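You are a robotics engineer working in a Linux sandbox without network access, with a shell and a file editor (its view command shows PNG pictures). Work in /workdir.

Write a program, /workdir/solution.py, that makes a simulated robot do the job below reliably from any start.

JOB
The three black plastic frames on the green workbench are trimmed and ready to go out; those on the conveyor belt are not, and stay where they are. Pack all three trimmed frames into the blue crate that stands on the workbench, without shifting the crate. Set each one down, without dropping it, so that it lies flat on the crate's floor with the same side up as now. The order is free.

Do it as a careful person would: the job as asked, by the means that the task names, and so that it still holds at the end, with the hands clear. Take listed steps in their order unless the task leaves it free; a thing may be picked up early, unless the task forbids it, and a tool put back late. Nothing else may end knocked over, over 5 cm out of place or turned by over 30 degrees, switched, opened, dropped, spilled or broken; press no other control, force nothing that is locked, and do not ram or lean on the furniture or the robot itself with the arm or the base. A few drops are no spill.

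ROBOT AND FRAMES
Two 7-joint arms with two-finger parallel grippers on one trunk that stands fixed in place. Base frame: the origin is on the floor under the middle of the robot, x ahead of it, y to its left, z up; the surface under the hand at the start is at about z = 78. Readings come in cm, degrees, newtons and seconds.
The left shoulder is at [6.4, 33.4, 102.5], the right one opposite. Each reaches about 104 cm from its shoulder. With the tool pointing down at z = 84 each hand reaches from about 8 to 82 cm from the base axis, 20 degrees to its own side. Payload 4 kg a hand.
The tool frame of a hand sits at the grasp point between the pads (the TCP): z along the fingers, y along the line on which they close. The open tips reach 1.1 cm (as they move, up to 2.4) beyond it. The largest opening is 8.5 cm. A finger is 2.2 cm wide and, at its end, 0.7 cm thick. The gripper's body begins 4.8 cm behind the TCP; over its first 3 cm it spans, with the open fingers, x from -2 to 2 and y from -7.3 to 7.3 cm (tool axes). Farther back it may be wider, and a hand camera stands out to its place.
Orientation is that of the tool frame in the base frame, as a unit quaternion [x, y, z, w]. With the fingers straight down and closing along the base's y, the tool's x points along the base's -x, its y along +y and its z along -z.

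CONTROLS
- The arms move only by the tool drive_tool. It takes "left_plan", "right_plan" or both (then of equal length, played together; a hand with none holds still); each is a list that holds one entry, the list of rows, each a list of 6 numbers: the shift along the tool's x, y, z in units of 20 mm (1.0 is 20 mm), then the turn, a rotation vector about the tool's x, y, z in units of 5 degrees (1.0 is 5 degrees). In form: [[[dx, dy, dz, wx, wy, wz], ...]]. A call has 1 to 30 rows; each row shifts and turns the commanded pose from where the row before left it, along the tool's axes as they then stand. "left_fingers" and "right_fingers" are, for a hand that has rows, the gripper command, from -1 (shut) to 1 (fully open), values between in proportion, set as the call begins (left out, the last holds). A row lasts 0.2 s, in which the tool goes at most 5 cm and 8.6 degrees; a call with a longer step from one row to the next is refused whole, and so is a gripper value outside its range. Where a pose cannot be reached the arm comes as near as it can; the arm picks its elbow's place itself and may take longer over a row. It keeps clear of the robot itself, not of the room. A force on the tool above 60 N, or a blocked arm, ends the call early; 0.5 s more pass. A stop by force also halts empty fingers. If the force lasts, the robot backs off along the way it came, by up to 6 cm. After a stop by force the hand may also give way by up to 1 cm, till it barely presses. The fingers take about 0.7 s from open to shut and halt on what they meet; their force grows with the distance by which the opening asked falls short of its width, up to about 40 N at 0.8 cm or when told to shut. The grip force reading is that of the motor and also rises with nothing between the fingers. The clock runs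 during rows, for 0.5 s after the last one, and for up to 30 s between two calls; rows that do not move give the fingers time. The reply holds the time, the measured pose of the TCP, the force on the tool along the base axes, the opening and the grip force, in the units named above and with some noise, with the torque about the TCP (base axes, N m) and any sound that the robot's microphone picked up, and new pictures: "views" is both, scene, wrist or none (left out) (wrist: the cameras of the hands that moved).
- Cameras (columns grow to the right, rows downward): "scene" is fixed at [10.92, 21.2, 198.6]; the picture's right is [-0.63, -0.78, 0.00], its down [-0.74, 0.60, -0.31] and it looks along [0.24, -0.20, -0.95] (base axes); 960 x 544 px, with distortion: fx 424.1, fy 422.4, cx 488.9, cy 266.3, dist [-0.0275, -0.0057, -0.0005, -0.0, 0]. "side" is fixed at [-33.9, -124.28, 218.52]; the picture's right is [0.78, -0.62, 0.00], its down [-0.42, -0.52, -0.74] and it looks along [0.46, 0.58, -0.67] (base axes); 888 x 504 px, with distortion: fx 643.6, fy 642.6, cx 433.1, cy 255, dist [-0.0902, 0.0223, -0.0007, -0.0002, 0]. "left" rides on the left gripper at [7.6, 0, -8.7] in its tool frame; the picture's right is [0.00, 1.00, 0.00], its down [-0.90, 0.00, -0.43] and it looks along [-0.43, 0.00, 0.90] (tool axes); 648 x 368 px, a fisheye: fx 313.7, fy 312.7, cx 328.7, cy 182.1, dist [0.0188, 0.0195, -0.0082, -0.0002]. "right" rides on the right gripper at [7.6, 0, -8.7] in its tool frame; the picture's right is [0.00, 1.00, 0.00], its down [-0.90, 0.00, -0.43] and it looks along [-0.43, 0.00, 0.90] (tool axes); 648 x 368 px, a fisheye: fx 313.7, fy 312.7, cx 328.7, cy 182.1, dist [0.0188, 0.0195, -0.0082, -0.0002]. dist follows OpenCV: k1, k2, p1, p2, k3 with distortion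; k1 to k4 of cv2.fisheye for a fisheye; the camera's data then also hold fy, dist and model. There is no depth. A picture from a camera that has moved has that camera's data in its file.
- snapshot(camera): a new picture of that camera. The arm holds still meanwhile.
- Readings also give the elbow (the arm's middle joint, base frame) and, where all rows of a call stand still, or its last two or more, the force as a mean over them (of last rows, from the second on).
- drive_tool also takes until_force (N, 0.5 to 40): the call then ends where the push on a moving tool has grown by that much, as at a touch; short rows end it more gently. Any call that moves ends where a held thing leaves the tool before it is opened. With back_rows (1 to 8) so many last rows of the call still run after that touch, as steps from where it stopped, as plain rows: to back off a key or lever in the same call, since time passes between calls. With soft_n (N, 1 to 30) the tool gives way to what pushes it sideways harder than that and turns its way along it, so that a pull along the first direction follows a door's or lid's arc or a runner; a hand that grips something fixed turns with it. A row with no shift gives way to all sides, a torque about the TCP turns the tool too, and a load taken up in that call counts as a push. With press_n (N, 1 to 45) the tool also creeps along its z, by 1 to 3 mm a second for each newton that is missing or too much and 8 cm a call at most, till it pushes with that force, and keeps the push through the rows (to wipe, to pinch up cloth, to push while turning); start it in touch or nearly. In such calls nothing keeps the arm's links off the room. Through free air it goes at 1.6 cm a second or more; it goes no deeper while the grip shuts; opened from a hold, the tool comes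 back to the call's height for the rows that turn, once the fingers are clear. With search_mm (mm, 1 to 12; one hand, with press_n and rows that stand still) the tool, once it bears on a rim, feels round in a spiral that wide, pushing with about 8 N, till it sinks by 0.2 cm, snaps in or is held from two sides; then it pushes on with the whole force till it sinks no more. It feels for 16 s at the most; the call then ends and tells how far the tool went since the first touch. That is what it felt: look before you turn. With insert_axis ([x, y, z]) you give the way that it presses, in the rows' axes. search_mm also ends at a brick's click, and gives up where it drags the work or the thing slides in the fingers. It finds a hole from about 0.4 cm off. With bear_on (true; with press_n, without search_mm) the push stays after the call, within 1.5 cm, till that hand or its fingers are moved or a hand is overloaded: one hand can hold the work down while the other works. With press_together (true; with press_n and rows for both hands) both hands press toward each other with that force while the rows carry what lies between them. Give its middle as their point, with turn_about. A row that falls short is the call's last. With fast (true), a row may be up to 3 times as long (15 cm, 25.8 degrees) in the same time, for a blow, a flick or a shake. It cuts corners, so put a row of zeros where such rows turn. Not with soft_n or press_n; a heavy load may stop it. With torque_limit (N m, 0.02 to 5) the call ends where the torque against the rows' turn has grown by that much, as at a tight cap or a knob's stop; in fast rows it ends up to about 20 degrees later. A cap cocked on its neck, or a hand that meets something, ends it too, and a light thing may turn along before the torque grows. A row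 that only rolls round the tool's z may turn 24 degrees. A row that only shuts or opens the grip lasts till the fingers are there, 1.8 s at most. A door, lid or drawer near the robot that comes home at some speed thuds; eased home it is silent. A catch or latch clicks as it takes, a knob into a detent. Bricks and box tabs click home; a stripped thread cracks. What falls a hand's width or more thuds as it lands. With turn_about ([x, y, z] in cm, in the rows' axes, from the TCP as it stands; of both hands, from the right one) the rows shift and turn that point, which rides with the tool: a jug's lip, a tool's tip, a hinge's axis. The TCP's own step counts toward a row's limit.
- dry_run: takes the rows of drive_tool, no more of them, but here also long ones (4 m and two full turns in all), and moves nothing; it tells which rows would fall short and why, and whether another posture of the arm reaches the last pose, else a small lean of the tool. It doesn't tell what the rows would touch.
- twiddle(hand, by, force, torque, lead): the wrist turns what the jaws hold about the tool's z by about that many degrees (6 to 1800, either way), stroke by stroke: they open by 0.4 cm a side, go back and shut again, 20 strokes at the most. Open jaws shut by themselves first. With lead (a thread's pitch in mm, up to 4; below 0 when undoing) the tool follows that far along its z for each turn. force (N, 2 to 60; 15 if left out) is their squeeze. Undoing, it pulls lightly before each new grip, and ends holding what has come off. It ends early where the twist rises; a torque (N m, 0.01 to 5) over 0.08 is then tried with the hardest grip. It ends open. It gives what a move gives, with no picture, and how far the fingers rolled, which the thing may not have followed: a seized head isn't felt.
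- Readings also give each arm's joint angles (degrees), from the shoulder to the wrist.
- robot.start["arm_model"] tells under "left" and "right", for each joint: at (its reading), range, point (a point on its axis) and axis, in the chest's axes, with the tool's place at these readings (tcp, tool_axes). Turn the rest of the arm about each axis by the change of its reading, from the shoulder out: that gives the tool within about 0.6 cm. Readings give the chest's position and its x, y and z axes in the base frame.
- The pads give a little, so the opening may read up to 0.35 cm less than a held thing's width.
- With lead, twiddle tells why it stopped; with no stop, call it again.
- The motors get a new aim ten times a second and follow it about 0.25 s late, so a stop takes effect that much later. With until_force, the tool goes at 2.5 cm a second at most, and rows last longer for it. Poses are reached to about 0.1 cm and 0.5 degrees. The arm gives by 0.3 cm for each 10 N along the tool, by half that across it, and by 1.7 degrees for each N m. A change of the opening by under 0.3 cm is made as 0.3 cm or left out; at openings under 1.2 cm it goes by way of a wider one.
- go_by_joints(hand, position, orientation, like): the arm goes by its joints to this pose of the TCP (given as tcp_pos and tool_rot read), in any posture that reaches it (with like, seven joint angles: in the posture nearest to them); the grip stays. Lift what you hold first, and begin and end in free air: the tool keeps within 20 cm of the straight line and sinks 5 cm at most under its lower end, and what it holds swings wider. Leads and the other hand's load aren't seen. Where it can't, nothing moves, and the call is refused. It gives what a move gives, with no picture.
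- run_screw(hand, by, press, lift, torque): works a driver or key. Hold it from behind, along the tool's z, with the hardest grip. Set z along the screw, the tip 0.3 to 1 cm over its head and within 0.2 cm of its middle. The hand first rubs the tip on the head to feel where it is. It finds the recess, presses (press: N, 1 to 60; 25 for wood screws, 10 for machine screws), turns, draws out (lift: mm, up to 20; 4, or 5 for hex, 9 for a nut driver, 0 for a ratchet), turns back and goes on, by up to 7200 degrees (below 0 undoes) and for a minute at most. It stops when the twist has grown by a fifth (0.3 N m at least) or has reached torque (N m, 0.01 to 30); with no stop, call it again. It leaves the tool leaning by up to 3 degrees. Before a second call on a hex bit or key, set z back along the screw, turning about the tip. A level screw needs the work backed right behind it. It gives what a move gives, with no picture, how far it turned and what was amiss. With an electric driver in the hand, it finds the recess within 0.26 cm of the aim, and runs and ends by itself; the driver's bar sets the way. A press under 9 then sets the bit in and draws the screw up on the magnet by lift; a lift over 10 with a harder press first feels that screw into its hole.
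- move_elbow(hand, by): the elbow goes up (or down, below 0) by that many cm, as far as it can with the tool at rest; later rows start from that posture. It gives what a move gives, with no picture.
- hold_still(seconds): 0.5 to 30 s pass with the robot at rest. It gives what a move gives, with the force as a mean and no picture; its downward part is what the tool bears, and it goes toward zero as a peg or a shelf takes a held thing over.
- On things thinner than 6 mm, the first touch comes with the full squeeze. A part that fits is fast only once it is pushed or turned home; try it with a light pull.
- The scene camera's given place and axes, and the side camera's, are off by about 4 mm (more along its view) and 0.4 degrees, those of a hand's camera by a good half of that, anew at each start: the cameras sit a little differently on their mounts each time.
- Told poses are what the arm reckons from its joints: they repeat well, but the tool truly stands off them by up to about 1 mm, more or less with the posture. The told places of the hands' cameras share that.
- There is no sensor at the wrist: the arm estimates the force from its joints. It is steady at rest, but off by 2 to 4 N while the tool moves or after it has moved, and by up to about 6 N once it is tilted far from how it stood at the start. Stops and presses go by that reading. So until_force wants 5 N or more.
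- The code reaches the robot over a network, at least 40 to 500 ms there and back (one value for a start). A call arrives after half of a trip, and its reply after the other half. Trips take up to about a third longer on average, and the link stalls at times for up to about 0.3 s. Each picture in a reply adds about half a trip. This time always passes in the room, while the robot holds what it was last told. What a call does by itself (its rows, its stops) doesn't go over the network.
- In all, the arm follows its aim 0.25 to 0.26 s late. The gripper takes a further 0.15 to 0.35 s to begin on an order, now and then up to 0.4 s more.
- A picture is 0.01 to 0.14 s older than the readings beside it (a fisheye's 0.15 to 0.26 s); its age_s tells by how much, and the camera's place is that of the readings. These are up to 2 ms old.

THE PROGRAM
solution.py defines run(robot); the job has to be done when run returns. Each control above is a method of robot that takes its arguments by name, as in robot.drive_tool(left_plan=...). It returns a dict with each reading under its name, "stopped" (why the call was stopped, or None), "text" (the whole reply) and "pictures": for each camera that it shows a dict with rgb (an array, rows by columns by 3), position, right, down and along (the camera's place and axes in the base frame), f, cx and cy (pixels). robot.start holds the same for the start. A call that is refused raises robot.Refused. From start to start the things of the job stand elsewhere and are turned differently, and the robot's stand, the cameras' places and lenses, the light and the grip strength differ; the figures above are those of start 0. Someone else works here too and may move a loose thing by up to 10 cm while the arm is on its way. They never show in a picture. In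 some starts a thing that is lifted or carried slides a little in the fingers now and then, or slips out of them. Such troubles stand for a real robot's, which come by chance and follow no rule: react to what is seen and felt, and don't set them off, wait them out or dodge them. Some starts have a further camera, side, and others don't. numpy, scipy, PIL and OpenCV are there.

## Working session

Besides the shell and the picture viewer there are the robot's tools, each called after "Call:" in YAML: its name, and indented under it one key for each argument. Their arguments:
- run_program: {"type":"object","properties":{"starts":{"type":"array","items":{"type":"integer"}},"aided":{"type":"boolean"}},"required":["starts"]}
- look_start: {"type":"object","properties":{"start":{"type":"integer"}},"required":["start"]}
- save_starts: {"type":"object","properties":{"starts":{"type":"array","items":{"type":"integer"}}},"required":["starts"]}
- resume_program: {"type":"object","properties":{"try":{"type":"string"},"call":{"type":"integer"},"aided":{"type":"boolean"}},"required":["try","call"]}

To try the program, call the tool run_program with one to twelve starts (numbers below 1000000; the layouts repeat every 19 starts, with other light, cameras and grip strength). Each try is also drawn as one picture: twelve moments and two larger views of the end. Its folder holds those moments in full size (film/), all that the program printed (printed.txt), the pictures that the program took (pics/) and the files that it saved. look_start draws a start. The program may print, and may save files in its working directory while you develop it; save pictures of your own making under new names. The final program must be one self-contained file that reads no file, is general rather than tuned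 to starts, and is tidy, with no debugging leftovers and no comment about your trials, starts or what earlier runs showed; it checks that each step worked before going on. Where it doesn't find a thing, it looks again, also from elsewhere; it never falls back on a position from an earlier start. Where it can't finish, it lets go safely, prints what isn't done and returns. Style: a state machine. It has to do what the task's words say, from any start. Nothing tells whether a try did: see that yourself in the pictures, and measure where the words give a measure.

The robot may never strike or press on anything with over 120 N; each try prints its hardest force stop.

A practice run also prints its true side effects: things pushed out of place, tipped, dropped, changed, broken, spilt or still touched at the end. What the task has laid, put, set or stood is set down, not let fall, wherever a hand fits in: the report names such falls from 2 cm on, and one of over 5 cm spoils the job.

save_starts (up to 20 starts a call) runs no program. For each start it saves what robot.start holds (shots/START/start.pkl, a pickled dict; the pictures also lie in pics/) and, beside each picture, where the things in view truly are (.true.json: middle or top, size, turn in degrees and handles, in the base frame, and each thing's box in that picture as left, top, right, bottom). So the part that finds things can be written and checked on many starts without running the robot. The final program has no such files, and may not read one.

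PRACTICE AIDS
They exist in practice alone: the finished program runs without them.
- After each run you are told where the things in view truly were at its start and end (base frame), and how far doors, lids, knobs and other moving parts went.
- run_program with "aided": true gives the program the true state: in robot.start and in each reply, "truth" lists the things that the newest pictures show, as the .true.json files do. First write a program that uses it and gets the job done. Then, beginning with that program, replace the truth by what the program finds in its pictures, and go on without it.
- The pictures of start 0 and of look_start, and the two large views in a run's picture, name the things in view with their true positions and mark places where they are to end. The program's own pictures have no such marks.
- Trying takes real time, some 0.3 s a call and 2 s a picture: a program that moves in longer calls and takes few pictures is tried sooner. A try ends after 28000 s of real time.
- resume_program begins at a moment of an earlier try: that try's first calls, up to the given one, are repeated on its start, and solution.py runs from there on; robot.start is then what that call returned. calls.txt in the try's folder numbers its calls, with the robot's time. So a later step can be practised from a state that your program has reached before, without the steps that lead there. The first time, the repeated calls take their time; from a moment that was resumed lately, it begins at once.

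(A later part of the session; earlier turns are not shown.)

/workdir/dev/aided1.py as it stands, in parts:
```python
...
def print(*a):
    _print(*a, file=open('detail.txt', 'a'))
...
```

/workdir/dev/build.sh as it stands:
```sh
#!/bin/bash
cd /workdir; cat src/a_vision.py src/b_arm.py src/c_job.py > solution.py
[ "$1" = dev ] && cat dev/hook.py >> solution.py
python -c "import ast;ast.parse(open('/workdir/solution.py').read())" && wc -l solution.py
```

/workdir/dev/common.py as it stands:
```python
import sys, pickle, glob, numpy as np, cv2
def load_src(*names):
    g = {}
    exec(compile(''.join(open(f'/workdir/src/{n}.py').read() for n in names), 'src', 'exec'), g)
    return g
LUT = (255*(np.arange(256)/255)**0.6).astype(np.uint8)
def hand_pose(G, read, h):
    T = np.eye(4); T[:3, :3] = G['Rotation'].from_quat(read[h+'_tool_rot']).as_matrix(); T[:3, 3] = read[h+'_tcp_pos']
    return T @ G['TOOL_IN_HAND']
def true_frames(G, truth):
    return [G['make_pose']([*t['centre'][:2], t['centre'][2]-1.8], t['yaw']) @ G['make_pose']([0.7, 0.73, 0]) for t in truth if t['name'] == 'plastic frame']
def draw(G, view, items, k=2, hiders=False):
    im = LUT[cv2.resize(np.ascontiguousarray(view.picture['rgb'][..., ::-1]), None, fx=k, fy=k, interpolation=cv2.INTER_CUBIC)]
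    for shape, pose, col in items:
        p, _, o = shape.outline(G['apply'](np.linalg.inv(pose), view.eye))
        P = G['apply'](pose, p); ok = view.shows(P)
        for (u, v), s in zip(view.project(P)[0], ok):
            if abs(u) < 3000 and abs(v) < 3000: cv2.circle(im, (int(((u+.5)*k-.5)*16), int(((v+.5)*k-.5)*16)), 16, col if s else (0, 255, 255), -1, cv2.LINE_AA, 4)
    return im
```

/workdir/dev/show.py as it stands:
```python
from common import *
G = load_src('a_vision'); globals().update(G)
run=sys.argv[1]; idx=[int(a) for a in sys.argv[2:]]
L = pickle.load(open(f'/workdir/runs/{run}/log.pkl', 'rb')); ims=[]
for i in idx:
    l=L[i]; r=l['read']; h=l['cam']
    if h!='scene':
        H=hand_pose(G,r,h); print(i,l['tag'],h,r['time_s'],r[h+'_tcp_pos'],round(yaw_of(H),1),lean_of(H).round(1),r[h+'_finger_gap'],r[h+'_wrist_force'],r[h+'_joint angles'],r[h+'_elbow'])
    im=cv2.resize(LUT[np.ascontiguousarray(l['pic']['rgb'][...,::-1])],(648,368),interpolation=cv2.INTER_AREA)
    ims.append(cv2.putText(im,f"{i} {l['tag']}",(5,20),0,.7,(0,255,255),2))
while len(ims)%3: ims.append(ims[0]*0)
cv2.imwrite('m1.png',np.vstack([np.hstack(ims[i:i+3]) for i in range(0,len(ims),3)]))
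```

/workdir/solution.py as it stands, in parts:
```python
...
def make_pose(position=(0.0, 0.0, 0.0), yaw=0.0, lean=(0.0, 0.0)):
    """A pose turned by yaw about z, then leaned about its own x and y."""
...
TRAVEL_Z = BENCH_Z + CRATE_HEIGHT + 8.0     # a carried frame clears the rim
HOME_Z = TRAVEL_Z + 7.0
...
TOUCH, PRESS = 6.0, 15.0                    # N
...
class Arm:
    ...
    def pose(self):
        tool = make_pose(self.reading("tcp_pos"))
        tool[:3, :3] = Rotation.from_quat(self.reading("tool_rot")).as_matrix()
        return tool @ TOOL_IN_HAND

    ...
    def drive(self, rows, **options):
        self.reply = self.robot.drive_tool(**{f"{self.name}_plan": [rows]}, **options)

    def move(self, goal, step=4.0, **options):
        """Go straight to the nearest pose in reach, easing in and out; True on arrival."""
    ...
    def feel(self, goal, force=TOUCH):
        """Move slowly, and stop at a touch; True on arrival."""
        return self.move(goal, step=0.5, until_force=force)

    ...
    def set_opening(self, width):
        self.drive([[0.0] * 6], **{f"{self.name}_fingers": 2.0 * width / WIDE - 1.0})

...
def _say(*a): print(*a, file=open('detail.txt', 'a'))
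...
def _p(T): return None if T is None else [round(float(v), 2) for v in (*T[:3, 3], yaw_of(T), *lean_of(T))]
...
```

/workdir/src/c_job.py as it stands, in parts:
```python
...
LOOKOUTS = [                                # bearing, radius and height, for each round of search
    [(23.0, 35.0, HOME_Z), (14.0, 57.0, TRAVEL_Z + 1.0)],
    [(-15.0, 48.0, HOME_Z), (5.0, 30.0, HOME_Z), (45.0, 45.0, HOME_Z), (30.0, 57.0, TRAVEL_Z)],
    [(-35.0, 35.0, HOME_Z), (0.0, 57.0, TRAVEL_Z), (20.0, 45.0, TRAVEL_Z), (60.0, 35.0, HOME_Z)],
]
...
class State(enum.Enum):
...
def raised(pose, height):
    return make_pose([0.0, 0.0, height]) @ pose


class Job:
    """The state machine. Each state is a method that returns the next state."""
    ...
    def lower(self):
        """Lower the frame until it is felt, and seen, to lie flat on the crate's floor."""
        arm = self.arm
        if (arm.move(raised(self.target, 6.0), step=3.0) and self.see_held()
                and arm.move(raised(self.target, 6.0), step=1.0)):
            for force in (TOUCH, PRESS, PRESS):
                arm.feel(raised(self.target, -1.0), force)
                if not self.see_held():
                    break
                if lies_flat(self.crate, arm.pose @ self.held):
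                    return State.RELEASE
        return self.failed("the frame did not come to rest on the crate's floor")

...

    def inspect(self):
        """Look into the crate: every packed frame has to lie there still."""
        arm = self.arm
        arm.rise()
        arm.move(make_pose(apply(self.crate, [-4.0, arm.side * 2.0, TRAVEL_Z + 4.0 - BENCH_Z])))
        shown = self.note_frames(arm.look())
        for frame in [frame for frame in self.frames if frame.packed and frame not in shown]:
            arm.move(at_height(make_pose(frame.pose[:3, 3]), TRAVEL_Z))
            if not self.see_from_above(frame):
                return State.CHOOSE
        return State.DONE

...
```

Call:
run_program:
  starts: [101,103]

```text
start 101: the program ran to its end; ended at 339 s after 149 calls; force stops 0; side effects: none; picture: runs/013_start101/film.png
truly, at the start (base frame, cm): plastic frame middle [63.4, -47.4, 79.8], turned 14.0 degrees; blue crate top [57.0, -5.0, 78.6], turned -90.0 degrees; plastic frame middle [39.5, -50.6, 79.8], turned 95.0 degrees; plastic frame middle [42.7, 43.4, 79.8], turned -93.0 degrees; blue crate middle [57.0, -5.0, 90.5], turned -90.0 degrees; sprue nippers middle [42.1, -75.2, 78.5], turned -90.0 degrees; black nipper handle middle [46.3, -74.9, 78.5], turned to 20.0 degrees (shut 0.0, open 20.0)
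truly, at the end (base frame, cm): plastic frame middle [52.3, -21.3, 80.4], turned 0.0 degrees; blue crate top [57.0, -5.0, 78.6], turned -90.0 degrees; plastic frame middle [53.8, -4.7, 80.4], turned -180.0 degrees; plastic frame middle [53.6, 11.9, 80.4], turned 180.0 degrees; stretch film roll middle [68.0, 46.0, 90.5], turned -90.0 degrees
truly, parts that move: black nipper handle turns from 0 (shut) to 20 (open) degrees: 20 at the start, 20 to 20 on the way, 20 at the end; start button slides from 0 (shut) to 4 (open) mm: -0 at the start, -0 to -0 on the way, -0 at the end; stop button slides from 0 (shut) to 4 (open) mm: -0 at the start, -0 to -0 on the way, -0 at the end; emergency stop knob slides from 0 (shut) to 7 (open) mm: 0 at the start, 0 to 0 on the way, 0 at the end; speed dial turns from -130 (shut) to 130 (open) degrees: 0 at the start, 0 to 0 on the way, 0 at the end; direction switch turns from -45 (shut) to 45 (open) degrees: -45 at the start, -45 to -45 on the way, -45 at the end; eye switch turns from -45 (shut) to 45 (open) degrees: -45 at the start, -45 to -45 on the way, -45 at the end; gauge switch slides from 0 (shut) to 18 (open) mm: 0 at the start, 0 to 0 on the way, 0 at the end
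All 3 frames lie flat in the crate.

start 103: the program ran to its end; ended at 245 s after 128 calls; force stops 0; side effects: none; picture: runs/013_start103/film.png
truly, at the start (base frame, cm): plastic frame middle [64.8, -62.7, 79.8], turned -101.0 degrees; blue crate top [57.0, -5.0, 78.6], turned -90.0 degrees; plastic frame middle [38.9, -46.6, 79.8], turned 41.0 degrees; plastic frame middle [51.5, 34.7, 79.8], turned 7.0 degrees; blue crate middle [57.0, -5.0, 90.5], turned -90.0 degrees; sprue nippers middle [42.2, -75.2, 78.5], turned -90.0 degrees; black nipper handle middle [46.4, -74.9, 78.5], turned to 20.0 degrees (shut 0.0, open 20.0)
truly, at the end (base frame, cm): plastic frame middle [52.2, -21.3, 80.4], turned 0.0 degrees; blue crate top [57.0, -5.0, 78.6], turned -90.0 degrees; plastic frame middle [52.3, -4.8, 80.4], turned 0.0 degrees; plastic frame middle [52.3, 11.7, 80.4], turned 0.0 degrees; stretch film roll middle [68.0, 46.0, 90.5], turned -90.0 degrees
truly, parts that move: black nipper handle turns from 0 (shut) to 20 (open) degrees: 20 at the start, 20 to 20 on the way, 20 at the end; start button slides from 0 (shut) to 4 (open) mm: -0 at the start, -0 to -0 on the way, -0 at the end; stop button slides from 0 (shut) to 4 (open) mm: -0 at the start, -0 to -0 on the way, -0 at the end; emergency stop knob slides from 0 (shut) to 7 (open) mm: 0 at the start, 0 to 0 on the way, 0 at the end; speed dial turns from -130 (shut) to 130 (open) degrees: 0 at the start, 0 to 0 on the way, 0 at the end; direction switch turns from -45 (shut) to 45 (open) degrees: -45 at the start, -45 to -45 on the way, -45 at the end; eye switch turns from -45 (shut) to 45 (open) degrees: -45 at the start, -45 to -45 on the way, -45 at the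 end; gauge switch slides from 0 (shut) to 18 (open) mm: 0 at the start, 0 to 0 on the way, 0 at the end
All 3 frames lie flat in the crate.
```

```bash
cd /workdir && ls runs | tail -5 && cat runs/013_start101/detail.txt && echo && grep -v "   !" runs/013_start103/detail.txt | head -30
```

```text
012_start110
012_start111
012_start112
013_start101
013_start103
25.9 unfold -> SURVEY #0
48.0 survey -> CHOOSE #6 [56.95, -4.59, 78.0, 0.1, 0.0, 0.0] [0.8 0.7 0. ] [[43.49, 42.8, 78.0, -92.84], [38.79, -49.54, 78.0, 94.96], [63.9, -45.94, 78.0, 14.05]]
48.0 choose -> CALIBRATE #6 right (0.3, 180.0) [-4.   0.   0.6]
68.1 calibrate -> HOVER #8 [ 0.18 -0.21 -0.09]
73.1 hover -> ALIGN #9 [38.87, -49.96, 78.0, 94.83, 0.0, 0.0]
86.1 align -> GRIP #10 [38.78, -49.84, 78.0, 94.74, 0.0, 0.0]
92.6 grip -> LIFT #11 held [0.33, 0.0, -3.28, -180.0, 0.0, 0.4] 1.22 30.0
99.8 lift -> CARRY #13 held [0.31, 0.0, -3.43, -180.0, -0.0, 0.36] 1.22 29.3
105.4 carry -> CHECK_CRATE #14 held [0.22, 0.0, -3.35, -180.0, 0.0, 0.26] 1.22 29.3
141.2 check_crate -> ENTER #21 held [0.22, 0.0, -3.35, -180.0, 0.0, 0.26] 1.22 29.5
153.6 enter -> LOWER #22 held [0.25, 0.0, -3.34, -180.0, -0.0, 0.71] 1.22 29.7
   ! 162.3 stopped in row 16 (right hand): the force on the tool changed by as much as [] [52.76, -5.41, 81.86] 1.22
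163.4 lower -> RELEASE #24 held [0.34, 0.0, -3.23, -180.0, 0.0, 0.19] 1.22 29.5
171.0 release -> CHOOSE #25 [53.16, -5.22, 78.6, -179.84, 0.0, 0.0]
171.0 choose -> HOVER #25 right (0.3, 0.0) [ -4.  -16.5   0.6]
177.1 hover -> ALIGN #26 [64.03, -46.18, 78.0, 13.85, 0.0, 0.0]
190.1 align -> GRIP #27 [63.92, -46.22, 78.0, 13.35, 0.0, 0.0]
196.8 grip -> LIFT #28 held [-0.4, 0.0, -3.22, 0.0, 0.0, 0.46] 1.22 29.9
204.0 lift -> CARRY #30 held [-0.3, 0.0, -3.41, 0.0, 0.0, 0.13] 1.22 29.6
208.4 carry -> CHECK_CRATE #31 held [-0.38, 0.0, -3.34, 0.0, 0.0, 0.41] 1.22 29.6
208.4 check_crate -> ENTER #32 held [-0.38, 0.0, -3.34, 0.0, 0.0, 0.41] 1.22 29.6
217.3 enter -> LOWER #33 held [-0.4, 0.0, -3.37, 0.0, 0.0, 0.59] 1.22 29.6
   ! 226.3 stopped in row 16 (right hand): the force on the tool changed by as much as [] [53.36, -20.25, 81.8] 1.22
227.4 lower -> RELEASE #35 held [-0.41, 0.0, -3.27, 0.0, 0.0, 0.59] 1.22 30.2
234.9 release -> CHOOSE #36 [53.07, -20.21, 78.6, -0.27, 0.0, 0.0]
239.4 choose -> CALIBRATE #36 left (0.3, 180.0) [-4.  16.5  0.6]
248.6 calibrate -> HOVER #38 [ 0.17 -0.19  0.1 ]
253.6 hover -> ALIGN #39 [43.4, 42.79, 78.0, -92.97, 0.0, 0.0]
266.7 align -> GRIP #40 [43.48, 42.61, 78.0, -92.79, 0.0, 0.0]
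273.6 grip -> LIFT #41 held [0.5, 0.0, -3.34, -180.0, 0.0, 0.24] 1.22 30.0
280.7 lift -> CARRY #43 held [0.51, 0.0, -3.56, 180.0, 0.0, 0.97] 1.22 30.1
285.7 carry -> CHECK_CRATE #44 held [0.45, 0.0, -3.51, -180.0, 0.0, -1.05] 1.22 29.9
299.7 check_crate -> ENTER #47 held [0.45, 0.0, -3.51, -180.0, 0.0, -1.05] 1.22 29.9
311.7 enter -> LOWER #48 held [0.5, 0.0, -3.46, 180.0, 0.0, 1.23] 1.22 29.5
   ! 320.5 stopped in row 16 (left hand): the force on the tool changed by as much as  [] [52.54, 11.15, 81.93] 1.22
321.5 lower -> RELEASE #50 held [0.49, 0.0, -3.55, -180.0, 0.0, -0.11] 1.22 29.5
329.4 release -> CHOOSE #51 [53.01, 11.15, 78.6, -179.78, 0.0, 0.0]
329.4 choose -> INSPECT #51 left (0.3, 180.0) [-4.  16.5  0.6]
333.9 inspect -> DONE #52 [52.94, 11.07, 78.6, -179.71, 0.0, 0.0]

23.8 unfold -> SURVEY #0
41.9 survey -> CHOOSE #6 [57.03, -4.77, 78.0, -0.01, 0.0, 0.0] [0.  1.1 0. ] [[65.55, -63.13, 78.0, -100.67], [52.23, 35.64, 78.0, 6.63], [39.06, -45.25, 78.0, 41.39]]
41.9 choose -> CALIBRATE #6 right (0.3, 0.0) [-4.   0.   0.6]
58.0 calibrate -> HOVER #8 [ 0.02 -0.21 -0.11]
61.7 hover -> ALIGN #9 [38.92, -45.32, 78.0, 41.24, 0.0, 0.0]
73.3 align -> GRIP #10 [38.87, -45.48, 78.0, 41.15, 0.0, 0.0]
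78.9 grip -> LIFT #11 held [-0.37, 0.0, -3.18, 0.0, 0.0, -0.15] 1.2 41.9
84.9 lift -> CARRY #13 held [-0.35, 0.0, -3.22, 0.0, 0.0, 0.43] 1.2 41.7
89.8 carry -> CHECK_CRATE #14 held [-0.18, 0.0, -3.25, 0.0, 0.0, -0.33] 1.2 41.9
89.8 check_crate -> ENTER #15 held [-0.18, 0.0, -3.25, 0.0, 0.0, -0.33] 1.2 41.9
97.2 enter -> LOWER #16 held [-0.19, 0.0, -3.25, 0.0, 0.0, -0.7] 1.2 41.8
105.5 lower -> RELEASE #18 held [-0.26, -0.0, -3.14, 0.0, 0.0, 0.19] 1.2 41.6
111.8 release -> CHOOSE #19 [53.1, -3.82, 78.6, 0.26, 0.0, 0.0]
111.8 choose -> HOVER #19 right (0.3, 0.0) [ -4.  -16.5   0.6]
118.0 hover -> ALIGN #20 [65.53, -63.64, 78.0, -100.68, 0.0, 0.0]
129.9 align -> GRIP #21 [65.52, -63.6, 78.0, -101.13, 0.0, 0.0]
135.8 grip -> LIFT #22 held [-0.31, -0.0, -3.2, 0.0, 0.0, -0.07] 1.2 41.7
141.7 lift -> CARRY #24 held [-0.31, 0.0, -3.12, 0.0, 0.0, 0.23] 1.2 42.3
146.4 carry -> CHECK_CRATE #25 held [-0.28, 0.0, -3.23, 0.0, 0.0, -0.21] 1.2 41.9
146.4 check_crate -> ENTER #26 held [-0.28, 0.0, -3.23, 0.0, 0.0, -0.21] 1.2 41.9
153.8 enter -> LOWER #27 held [-0.28, 0.0, -3.21, 0.0, 0.0, 0.19] 1.2 42.2
162.6 lower -> RELEASE #29 held [-0.23, 0.0, -3.15, 0.0, 0.0, 0.06] 1.2 42.5
168.9 release -> CHOOSE #30 [53.11, -20.38, 78.6, -0.26, 0.0, 0.0]
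173.0 choose -> CALIBRATE #30 left (0.3, 0.0) [-4.  16.5  0.6]
180.4 calibrate -> HOVER #32 [ 0.02 -0.03 -0.2 ]
183.7 hover -> ALIGN #33 [52.32, 35.6, 78.0, 6.76, 0.0, 0.0]
197.2 align -> GRIP #35 [52.12, 35.58, 78.0, 6.7, 0.0, 0.0]
202.9 grip -> LIFT #36 held [-0.23, 0.0, -3.26, 0.0, 0.0, -0.22] 1.2 41.9
208.8 lift -> CARRY #38 held [-0.23, 0.0, -3.24, 0.0, 0.0, -0.05] 1.2 42.2
212.2 carry -> CHECK_CRATE #39 held [-0.12, 0.0, -3.25, 0.0, 0.0, -0.75] 1.2 41.6
```

View /workdir/runs/013_start101/film.png

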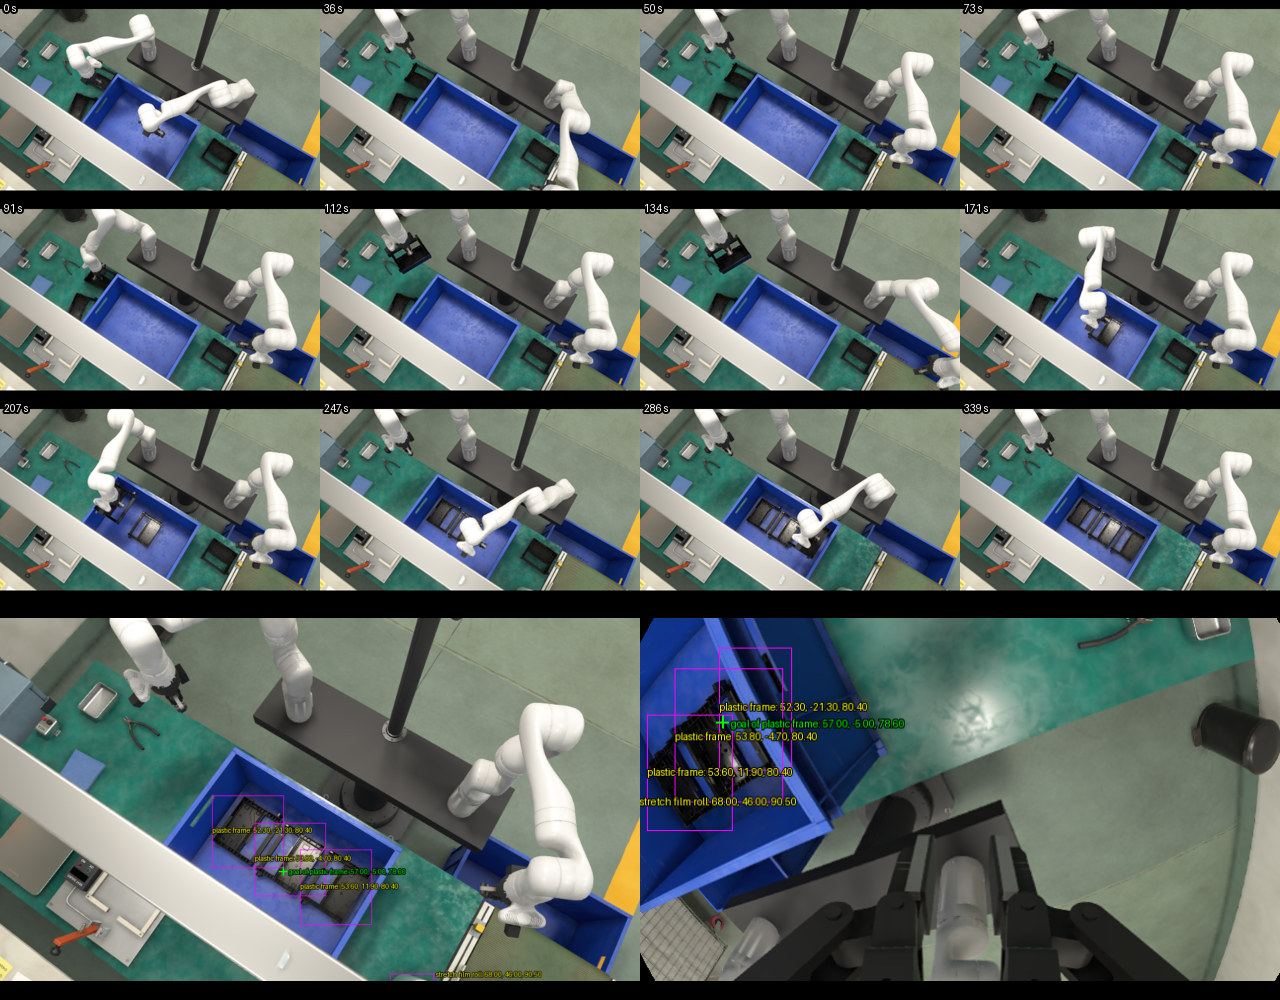

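```bash
cd /workdir/dev && python show.py 013_start101 0 1 15 16 17 18 19 20 39; grep -l "film roll" ../shots/*/pics/*.true.json ../start0/pics/*.json 2>/dev/null | wc -l; python - <<'EOF'
import json,glob,pickle
seen={}
for f in sorted(glob.glob('/workdir/shots/*/**/*.true.json',recursive=True)):
    j=json.load(open(f)); st=f.split('/')[3]
    things=j if isinstance(j,list) else j.get('things',j)
    for t in things:
        seen.setdefault(t['name'],set()).add((st,tuple(t.get('centre',t.get('top',[]))),tuple(t.get('size',[]))))
for k,v in seen.items(): print(k,len(v),sorted(v)[:2])
for run in sorted(glob.glob('/workdir/runs/01[01]_*')):
    L=pickle.load(open(run+'/log.pkl','rb'))
    r={(tuple(t['centre']),tuple(t.get('size',()))) for l in L for t in l['truth'] or [] if 'roll' in t['name']}
    c={tuple(t['top']) for l in L for t in l['truth'] or [] if 'top' in t and 'crate' in t['name']}
    fr={tuple(t['centre'][:2]) for l in L[:5] for t in l['truth'] or [] if t['name']=='plastic frame' and t['centre'][1]>0}
    print(run[-7:],r,c,fr)
EOF
```

```text
0 survey left 32.1 [38.48, 47.14, 117.99] 22.7 [ 0.2 -0.4] 8.51 [-1.3, -0.6, -0.7] [-21.7, 5.6, 2.3, 76.1, -0.1, 98.0, 1.2] [9.59, 35.0, 144.41]
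1 survey left 35.7 [61.45, 47.28, 111.8] 14.3 [0.  0.2] 8.51 [-3.6, -1.9, 0.4] [-14.4, 40.0, 0.4, 35.2, -0.2, 105.1, 0.5] [31.99, 40.31, 134.7]
15 check_crate left 113.5 [38.4, 47.12, 118.01] 23.1 [-0.2  0.2] 8.51 [-0.8, -1.5, -1.2] [-21.3, 5.9, 3.0, 75.7, -0.5, 98.6, 1.1] [9.8, 35.1, 144.3]
16 check_crate left 117.2 [61.53, 47.23, 111.94] 13.9 [-0.2  0.1] 8.51 [-1.4, -2.3, -1.2] [-15.1, 40.0, -1.4, 34.9, 0.7, 105.2, 0.2] [32.0, 40.5, 134.69]
17 check_crate left 126.2 [52.64, 21.1, 117.9] -14.6 [0.5 0.1] 8.51 [-1.4, -1.5, -0.2] [7.5, 25.8, -14.2, 49.4, 6.7, 105.4, -3.8] [24.11, 31.2, 140.39]
18 check_crate left 129.7 [36.16, 36.18, 118.0] 4.6 [-0.4  0.2] 8.51 [-0.4, -2.5, 1.3] [-11.7, -0.8, -4.8, 82.8, -0.5, 98.2, 2.2] [5.2, 33.4, 144.59]
19 check_crate left 133.9 [38.01, 65.33, 118.08] 45.2 [ 0.1 -0.3] 8.51 [-1.3, -2.1, -0.5] [-35.8, 20.5, 16.5, 56.9, -5.8, 103.0, 4.8] [17.72, 42.18, 141.8]
20 check_crate left 138.0 [55.56, 61.94, 111.04] 29.8 [-0.2  0.1] 8.51 [-0.8, -0.3, -1.4] [-27.5, 39.4, 9.0, 37.7, -6.1, 103.2, 3.3] [29.52, 45.9, 134.91]
39 align left 266.7 [43.34, 42.45, 87.29] 87.1 [ 0.1 -0.1] 2.3 [0.0, -0.6, 0.8] [-5.2, 23.7, 12.1, 113.1, -6.7, 43.9, -65.9] [22.92, 35.09, 140.99]
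8
plastic frame 57 [('0', (37.8, 43.1, 79.8), (19.0, 15.0, 3.6)), ('0', (40.8, -42.0, 79.8), (19.0, 15.0, 3.6))]
blue crate 38 [('0', (57.0, 0.0, 78.6), (48.0, 32.0)), ('0', (57.0, 0.0, 90.5), (56.0, 40.0, 25.0))]
sprue nippers 11 [('0', (42.2, -70.2, 78.5), (15.0, 3.5, 1.3)), ('1', (37.1, -70.2, 78.5), (15.0, 3.5, 1.3))]
black nipper handle 12 [('0', (46.4, -69.9, 78.5), ()), ('1', (41.3, -69.9, 78.5), ())]
gauge switch 7 [('1', (81.0, -51.2, 83.3), ()), ('12', (81.0, -51.2, 83.3), ())]
blue wiping cloth 3 [('1', (61.4, -77.0, 78.3), ()), ('12', (61.4, -77.0, 78.3), ())]
kitchen scale tare button 1 [('12', (75.7, -79.5, 79.9), ())]
kitchen scale 1 [('12', (87.0, -72.0, 78.9), (23.0, 29.0, 1.8))]
emergency stop knob 2 [('14', (79.8, 37.5, 86.0), ()), ('7', (74.8, 37.5, 86.0), ())]
stretch film roll 2 [('14', (63.0, 51.0, 90.5), (10.0, 9.8, 25.0)), ('7', (58.0, 51.0, 90.5), (10.0, 9.8, 25.0))]
stop button 1 [('14', (79.5, 45.0, 84.1), ())]
eye switch 1 [('14', (87.4, 37.5, 84.8), ())]
top drawer 1 [('4', (47.6, -77.5, 65.0), ())]
_start0 {((68.0, 51.0, 90.5), (10.0, 9.8, 25.0))} {(57.0, 0.0, 78.6)} {(37.8, 43.1)}
_start1 {((63.0, 51.0, 90.5), (10.0, 9.8, 25.0))} {(52.0, 0.0, 78.6)} {(41.9, 48.4)}
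start12 {((63.0, 51.0, 90.5), (10.0, 9.8, 25.0))} {(52.0, 0.0, 78.6)} {(40.8, 42.1)}
start13 {((63.0, 51.0, 90.5), (10.0, 9.8, 25.0))} {(52.0, 0.0, 78.6)} {(36.1, 42.7)}
start14 {((63.0, 51.0, 90.5), (10.0, 9.8, 25.0))} {(52.0, 0.0, 78.6)} {(47.5, 49.1)}
start15 {((58.0, 51.0, 90.5), (10.0, 9.8, 25.0))} {(47.0, 0.0, 78.6)} {(29.0, 50.7)}
start16 {((63.0, 51.0, 90.5), (10.0, 9.8, 25.0))} {(52.0, 0.0, 78.6)} {(32.7, 49.7)}
start17 {((68.0, 46.0, 90.5), (10.0, 9.8, 25.0))} {(57.0, -5.0, 78.6)} {(46.6, 42.3)}
start18 {((68.0, 51.0, 90.5), (10.0, 9.8, 25.0))} {(57.0, 0.0, 78.6)} {(43.8, 39.4)}
start19 {((68.0, 51.0, 90.5), (10.0, 9.8, 25.0))} {(57.0, 0.0, 78.6)} {(37.8, 43.1)}
start20 {((63.0, 51.0, 90.5), (10.0, 9.8, 25.0))} {(52.0, 0.0, 78.6)} {(41.9, 48.4)}
start21 {((58.0, 56.0, 90.5), (10.0, 9.8, 25.0))} {(47.0, 5.0, 78.6)} {(36.9, 45.5)}
start22 {((63.0, 51.0, 90.5), (10.0, 9.8, 25.0))} {(52.0, 0.0, 78.6)} {(35.6, 45.4)}
start23 {((68.0, 46.0, 90.5), (10.0, 9.8, 25.0))} {(57.0, -5.0, 78.6)} {(42.2, 39.5)}
```

View /workdir/dev/m1.png

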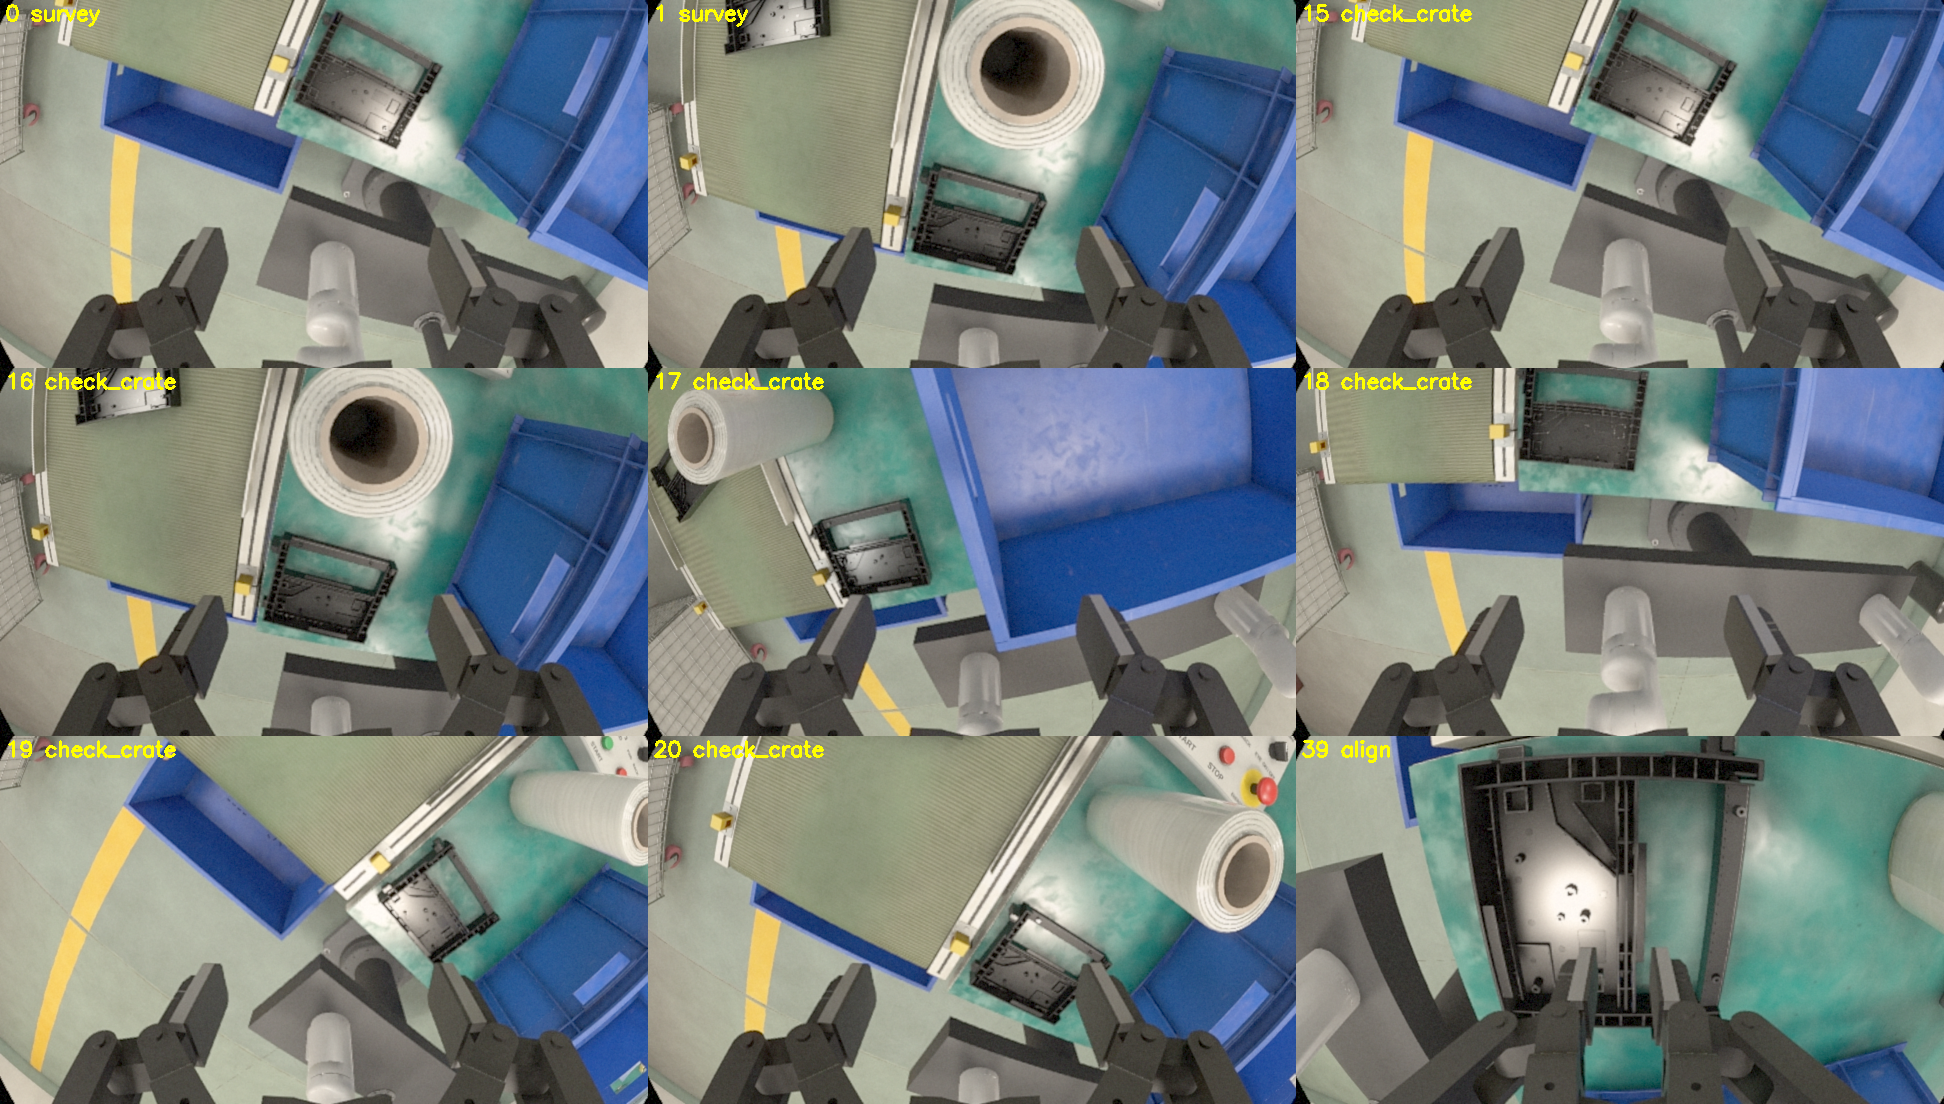

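```bash
cd /workdir && python - <<'EOF'
p='/workdir/src/c_job.py'; s=open(p).read()
a=s.index("    [(23.0, 35.0, HOME_Z), (14.0"); b=s.index("    [(-35.0, 35.0")
s=s[:a]+'''    [(-15.0, 48.0, HOME_Z), (14.0, 57.0, TRAVEL_Z + 1.0), (23.0, 35.0, HOME_Z)],
    [(5.0, 30.0, HOME_Z), (-8.0, 57.0, TRAVEL_Z), (30.0, 57.0, TRAVEL_Z), (45.0, 45.0, HOME_Z)],
'''+s[b:]
s=s.replace("[(-35.0, 35.0, HOME_Z), (0.0, 57.0, TRAVEL_Z), (20.0, 45.0, TRAVEL_Z), (60.0, 35.0, HOME_Z)]","[(-35.0, 35.0, HOME_Z), (3.0, 50.0, TRAVEL_Z), (20.0, 45.0, TRAVEL_Z), (60.0, 35.0, HOME_Z)]")
open(p,'w').write(s)
EOF
cat > dev/fault_lean.py <<'EOF'

# ---- fault: the first two grips are made with a leaned hand, the third with a rolled one
_gp = Job.grip_pose
def _grip_pose(self, arm, frame, choice):
    lean = [(0, 11), (0, -11), (8, 0)][min(self.packed_count, 2)]
    return _gp(self, arm, frame, choice) @ make_pose(lean=lean)
Job.grip_pose = _grip_pose
EOF
dev/build.sh dev; cat dev/fault_lean.py >> solution.py
```

```text
1094 solution.py
```

Call:
run_program:
  starts: [1,14]
  aided: true

```text
start 1: the program ran to its end; ended at 288 s after 136 calls; force stops 0; side effects: none; picture: runs/014_start1/film.png
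truly, at the start (base frame, cm): plastic frame middle [59.8, -55.7, 79.8], turned 66.0 degrees; blue crate top [52.0, 0.0, 78.6], turned -90.0 degrees; plastic frame middle [36.3, -47.5, 79.8], turned -167.0 degrees; plastic frame middle [41.9, 48.4, 79.8], turned 18.0 degrees; blue crate middle [52.0, 0.0, 90.5], turned -90.0 degrees; gauge switch middle [81.0, -51.2, 83.3], slid to 0.0 (shut 0.0, open 1.8); black nipper handle middle [41.3, -69.9, 78.5], turned to 20.0 degrees (shut 0.0, open 20.0); sprue nippers middle [37.1, -70.2, 78.5], turned -90.0 degrees; blue wiping cloth middle [61.4, -77.0, 78.3], its own corners [[55.1, -71.3, 78.1], [55.0, -71.9, 78.3], [55.3, -71.9, 78.4], [55.6, -71.4, 78.6]], 27% lying open
truly, at the end (base frame, cm): plastic frame middle [47.0, -16.2, 80.4], turned 0.0 degrees; blue crate top [52.0, 0.0, 78.6], turned -90.0 degrees; plastic frame middle [49.1, 0.4, 80.4], turned -180.0 degrees; plastic frame middle [47.3, 16.8, 80.4], turned 0.0 degrees; stretch film roll middle [63.0, 51.0, 90.5], turned -90.0 degrees
truly, parts that move: gauge switch slides from 0 (shut) to 18 (open) mm: 0 at the start, 0 to 0 on the way, 0 at the end; black nipper handle turns from 0 (shut) to 20 (open) degrees: 20 at the start, 20 to 20 on the way, 20 at the end; emergency stop knob slides from 0 (shut) to 7 (open) mm: 0 at the start, 0 to 0 on the way, 0 at the end; stop button slides from 0 (shut) to 4 (open) mm: -0 at the start, -0 to -0 on the way, -0 at the end; start button slides from 0 (shut) to 4 (open) mm: -0 at the start, -0 to -0 on the way, -0 at the end; direction switch turns from -45 (shut) to 45 (open) degrees: -45 at the start, -45 to -45 on the way, -45 at the end; speed dial turns from -130 (shut) to 130 (open) degrees: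 0 at the start, 0 to 0 on the way, 0 at the end; eye switch turns from -45 (shut) to 45 (open) degrees: -45 at the start, -45 to -45 on the way, -45 at the end
All 3 frames lie flat in the crate.

start 14: the program ran to its end; ended at 279 s after 133 calls; force stops 0; side effects: none; picture: runs/014_start14/film.png
truly, at the start (base frame, cm): plastic frame middle [62.9, -39.9, 79.8], turned -87.0 degrees; blue crate top [52.0, 0.0, 78.6], turned -90.0 degrees; plastic frame middle [33.6, -43.6, 79.8], turned 112.0 degrees; plastic frame middle [47.5, 49.1, 79.8], turned 93.0 degrees; blue crate middle [52.0, 0.0, 90.5], turned -90.0 degrees; emergency stop knob middle [79.8, 37.5, 86.0], slid to 0.0 (shut 0.0, open 0.7); stretch film roll middle [63.0, 51.0, 90.5], turned -90.0 degrees; stop button middle [79.5, 45.0, 84.1], slid to -0.0 (shut 0.0, open 0.4); eye switch middle [87.4, 37.5, 84.8], turned to -45.0 degrees (shut -45.0, open 45.0)
truly, at the end (base frame, cm): plastic frame middle [46.6, -16.2, 80.4], turned 0.0 degrees; blue crate top [52.0, 0.0, 78.6], turned -90.0 degrees; plastic frame middle [48.7, 0.4, 80.4], turned 180.0 degrees; plastic frame middle [47.1, 16.9, 80.4], turned 0.0 degrees; stretch film roll middle [63.0, 51.0, 90.5], turned -90.0 degrees
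truly, parts that move: emergency stop knob slides from 0 (shut) to 7 (open) mm: 0 at the start, 0 to 0 on the way, 0 at the end; stop button slides from 0 (shut) to 4 (open) mm: -0 at the start, -0 to -0 on the way, -0 at the end; eye switch turns from -45 (shut) to 45 (open) degrees: -45 at the start, -45 to -45 on the way, -45 at the end; start button slides from 0 (shut) to 4 (open) mm: -0 at the start, -0 to -0 on the way, -0 at the end; direction switch turns from -45 (shut) to 45 (open) degrees: -45 at the start, -45 to -45 on the way, -45 at the end; speed dial turns from -130 (shut) to 130 (open) degrees: 0 at the start, 0 to 0 on the way, 0 at the end; bench lamp switch turns from -12 (shut) to 12 (open) degrees: 12 at the start, 12 to 12 on the way, 12 at the end; gauge switch slides from 0 (shut) to 18 (open) mm: 0 at the start, 0 to 0 on the way, 0 at the end
All 3 frames lie flat in the crate.
```

```bash
cd /workdir && for s in 1 14; do grep -v "choose\|hover\|calibrate\|carry ->\|check_crate" runs/014_start$s/detail.txt | sed 's/(.* hand): the force on the tool changed by as much as//'; echo; done
```

```text
24.9 unfold -> SURVEY #0
53.8 survey -> CHOOSE #8 [52.08, 0.4, 78.0, 0.17, 0.0, 0.0] [0.1 0.1 0. ] [[42.27, 49.81, 78.0, 18.21], [36.09, -48.12, 78.0, -166.47], [59.59, -54.17, 78.0, 66.54]]
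90.1 align -> GRIP #12 [35.99, -48.4, 78.0, -166.69, 0.0, 0.0] err [-0.19, 0.08, 0.0, 0.31]
96.8 grip -> LIFT #13 held [0.74, 0.0, -3.22, -180.0, 0.0, 11.0] 1.2 42.7
103.5 lift -> CARRY #15 held [0.63, 0.0, -3.17, -180.0, 0.0, 10.49] 1.2 43.0
117.5 enter -> LOWER #18 held [0.66, -0.0, -3.17, -180.0, -0.0, 11.06] 1.2 43.1
   ! 125.2 stopped in row 12  [] [47.95, -0.33, 83.44] 1.2
   ! 128.6 stopped in row 7   [] [47.91, -0.37, 81.89] 1.2
129.6 lower -> RELEASE #21 held [0.75, 0.0, -3.15, -180.0, 0.0, 1.41] 1.2 42.7
137.1 release -> CHOOSE #22 [48.49, -0.28, 78.6, -179.9, 0.0, 0.0] err [-0.09, -0.05, -0.0, 0.1]
158.3 align -> GRIP #25 [59.39, -54.59, 78.0, 66.33, 0.0, 0.0] err [0.15, 0.1, 0.0, 0.33]
164.7 grip -> LIFT #26 held [-0.99, -0.0, -3.11, 0.0, 0.0, 11.24] 1.2 43.2
171.6 lift -> CARRY #28 held [-0.93, -0.0, -3.07, 0.0, 0.0, 11.39] 1.2 43.7
185.0 enter -> LOWER #31 held [-0.97, -0.0, -3.08, 0.0, 0.0, 11.31] 1.2 42.6
   ! 192.7 stopped in row 12  [] [48.43, -15.25, 83.18] 1.2
   ! 196.0 stopped in row 6   [] [48.5, -15.33, 81.86] 1.2
196.9 lower -> RELEASE #34 held [-0.63, -0.0, -3.19, 0.0, 0.0, 1.24] 1.2 43.0
204.1 release -> CHOOSE #35 [47.86, -15.27, 78.6, -0.15, 0.0, 0.0] err [0.16, 0.2, -0.0, -0.15]
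234.8 align -> GRIP #39 [42.35, 49.4, 78.0, 18.04, 0.0, 0.0] err [0.04, 0.08, 0.0, 0.04]
241.3 grip -> LIFT #40 held [-0.16, -0.0, -3.24, 0.0, 0.0, -0.16] 1.32 42.7
248.0 lift -> CARRY #42 held [-0.23, -0.0, -3.16, 0.0, 0.0, -0.07] 1.2 42.6
260.9 enter -> LOWER #45 held [-0.14, -0.0, -3.18, 0.0, 0.0, -0.54] 1.2 42.8
   ! 269.2 stopped in row 15   [] [48.31, 17.51, 81.86] 1.2
270.1 lower -> RELEASE #47 held [-0.24, 0.0, -3.18, 0.0, 0.0, -0.13] 1.2 42.2
277.4 release -> CHOOSE #48 [48.18, 17.82, 78.6, -0.2, 0.0, 0.0] err [0.18, 0.29, -0.0, -0.2]
281.7 inspect -> DONE #49 [48.2, 17.83, 78.6, 0.13, 0.0, 0.0] err [0.2, 0.3, -0.0, 0.13]

24.0 unfold -> SURVEY #0
49.9 survey -> CHOOSE #8 [51.81, 0.42, 78.0, 0.12, 0.0, 0.0] [-0.5  0.   0. ] [[46.64, 49.87, 78.0, 92.61], [32.87, -42.68, 78.0, 112.57], [63.79, -39.98, 78.0, -86.28]]
87.3 align -> GRIP #12 [32.72, -43.14, 78.0, 113.03, 0.0, 0.0] err [0.05, -0.09, 0.0, 1.03]
93.6 grip -> LIFT #13 held [0.98, 0.0, -3.1, 180.0, 0.0, 11.07] 1.19 41.6
100.1 lift -> CARRY #15 held [0.95, 0.0, -3.06, -180.0, -0.0, 10.41] 1.19 40.4
113.3 enter -> LOWER #18 held [0.81, 0.0, -3.15, -180.0, 0.0, 11.23] 1.19 40.7
   ! 120.8 stopped in row 12  [] [47.56, -0.34, 83.32] 1.19
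   ! 124.1 stopped in row 7   [] [47.52, -0.28, 81.89] 1.19
125.0 lower -> RELEASE #21 held [0.85, 0.0, -3.17, -180.0, -0.0, 1.47] 1.19 41.0
132.2 release -> CHOOSE #22 [48.2, -0.16, 78.6, -179.85, 0.0, 0.0] err [-0.2, -0.17, -0.0, 0.15]
152.4 align -> GRIP #25 [63.78, -40.58, 78.0, -86.15, 0.0, 0.0] err [0.02, 0.11, 0.0, 0.85]
158.3 grip -> LIFT #26 held [-1.0, 0.0, -3.16, 0.0, 0.0, 11.29] 1.19 40.7
164.8 lift -> CARRY #28 held [-1.01, -0.0, -3.16, 0.0, 0.0, 10.87] 1.19 40.6
177.5 enter -> LOWER #31 held [-0.9, -0.0, -3.25, 0.0, 0.0, 11.33] 1.19 40.9
   ! 184.9 stopped in row 12  [] [48.13, -15.27, 83.38] 1.19
   ! 188.2 stopped in row 6   [] [48.07, -15.25, 81.9] 1.19
189.1 lower -> RELEASE #34 held [-0.75, -0.0, -3.24, 0.0, 0.0, 1.75] 1.19 40.6
196.2 release -> CHOOSE #35 [47.51, -15.17, 78.6, 0.27, 0.0, 0.0] err [0.21, 0.3, -0.0, 0.27]
226.5 align -> GRIP #39 [46.67, 49.79, 78.0, 93.19, 0.0, 0.0] err [0.03, 0.06, 0.0, 0.19]
232.6 grip -> LIFT #40 held [-0.26, -0.0, -3.26, 0.0, 0.0, -0.03] 1.33 40.9
239.0 lift -> CARRY #42 held [-0.22, -0.0, -3.51, 0.0, 0.0, -1.16] 1.23 40.9
252.2 enter -> LOWER #45 held [-0.28, -0.0, -3.34, 0.0, 0.0, -0.13] 1.19 40.8
   ! 260.2 stopped in row 15   [] [48.26, 17.72, 81.93] 1.19
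261.2 lower -> RELEASE #47 held [-0.37, -0.0, -3.33, 0.0, 0.0, 0.05] 1.19 41.0
268.1 release -> CHOOSE #48 [47.92, 17.73, 78.6, 0.01, 0.0, 0.0] err [0.12, 0.1, -0.0, 0.01]
272.5 inspect -> DONE #49 [47.96, 17.7, 78.6, 0.17, 0.0, 0.0] err [0.16, 0.07, -0.0, 0.17]
```

```bash
cd /workdir && python - <<'EOF'
p='/workdir/src/c_job.py'; s=open(p).read()
old=s[s.index("        for force in (TOUCH, PRESS, PRESS):\n            arm.feel(raised(origin"):s.index("    def inspect(self)")]
new='''        for force in (TOUCH, PRESS, PRESS):
            if arm.holding and arm.pose[2, 3] > origin[2, 3] + 0.3:
                arm.feel(raised(origin, -1.0), force)
        return State.BACK_OFF

'''
s=s.replace(old,new)
open(p,'w').write(s)
EOF
cat > dev/fault_slip.py <<'EOF'

# ---- fault: the frame is lost at chosen moments
_done = set()
def _drop(job):
    job.arm.set_opening(1.9); job.arm.drive([[0.0] * 6] * 3); job.arm.set_opening(0.0); _say('   DROPPED', _p(job.arm.pose))
def _inject(name, count, before=None):
    f = getattr(Job, name)
    def g(self):
        if self.packed_count == count and (name, count) not in _done:
            _done.add((name, count))
            if before: before(self)
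            _drop(self)
        return f(self)
    setattr(Job, name, g)
_inject('lift', 0, lambda job: job.arm.move(raised(job.arm.pose, 8.0)))
_inject('lower', 1)
_inject('carry', 2)
EOF
dev/build.sh dev; cat dev/fault_slip.py >> solution.py
```

```text
1093 solution.py
```

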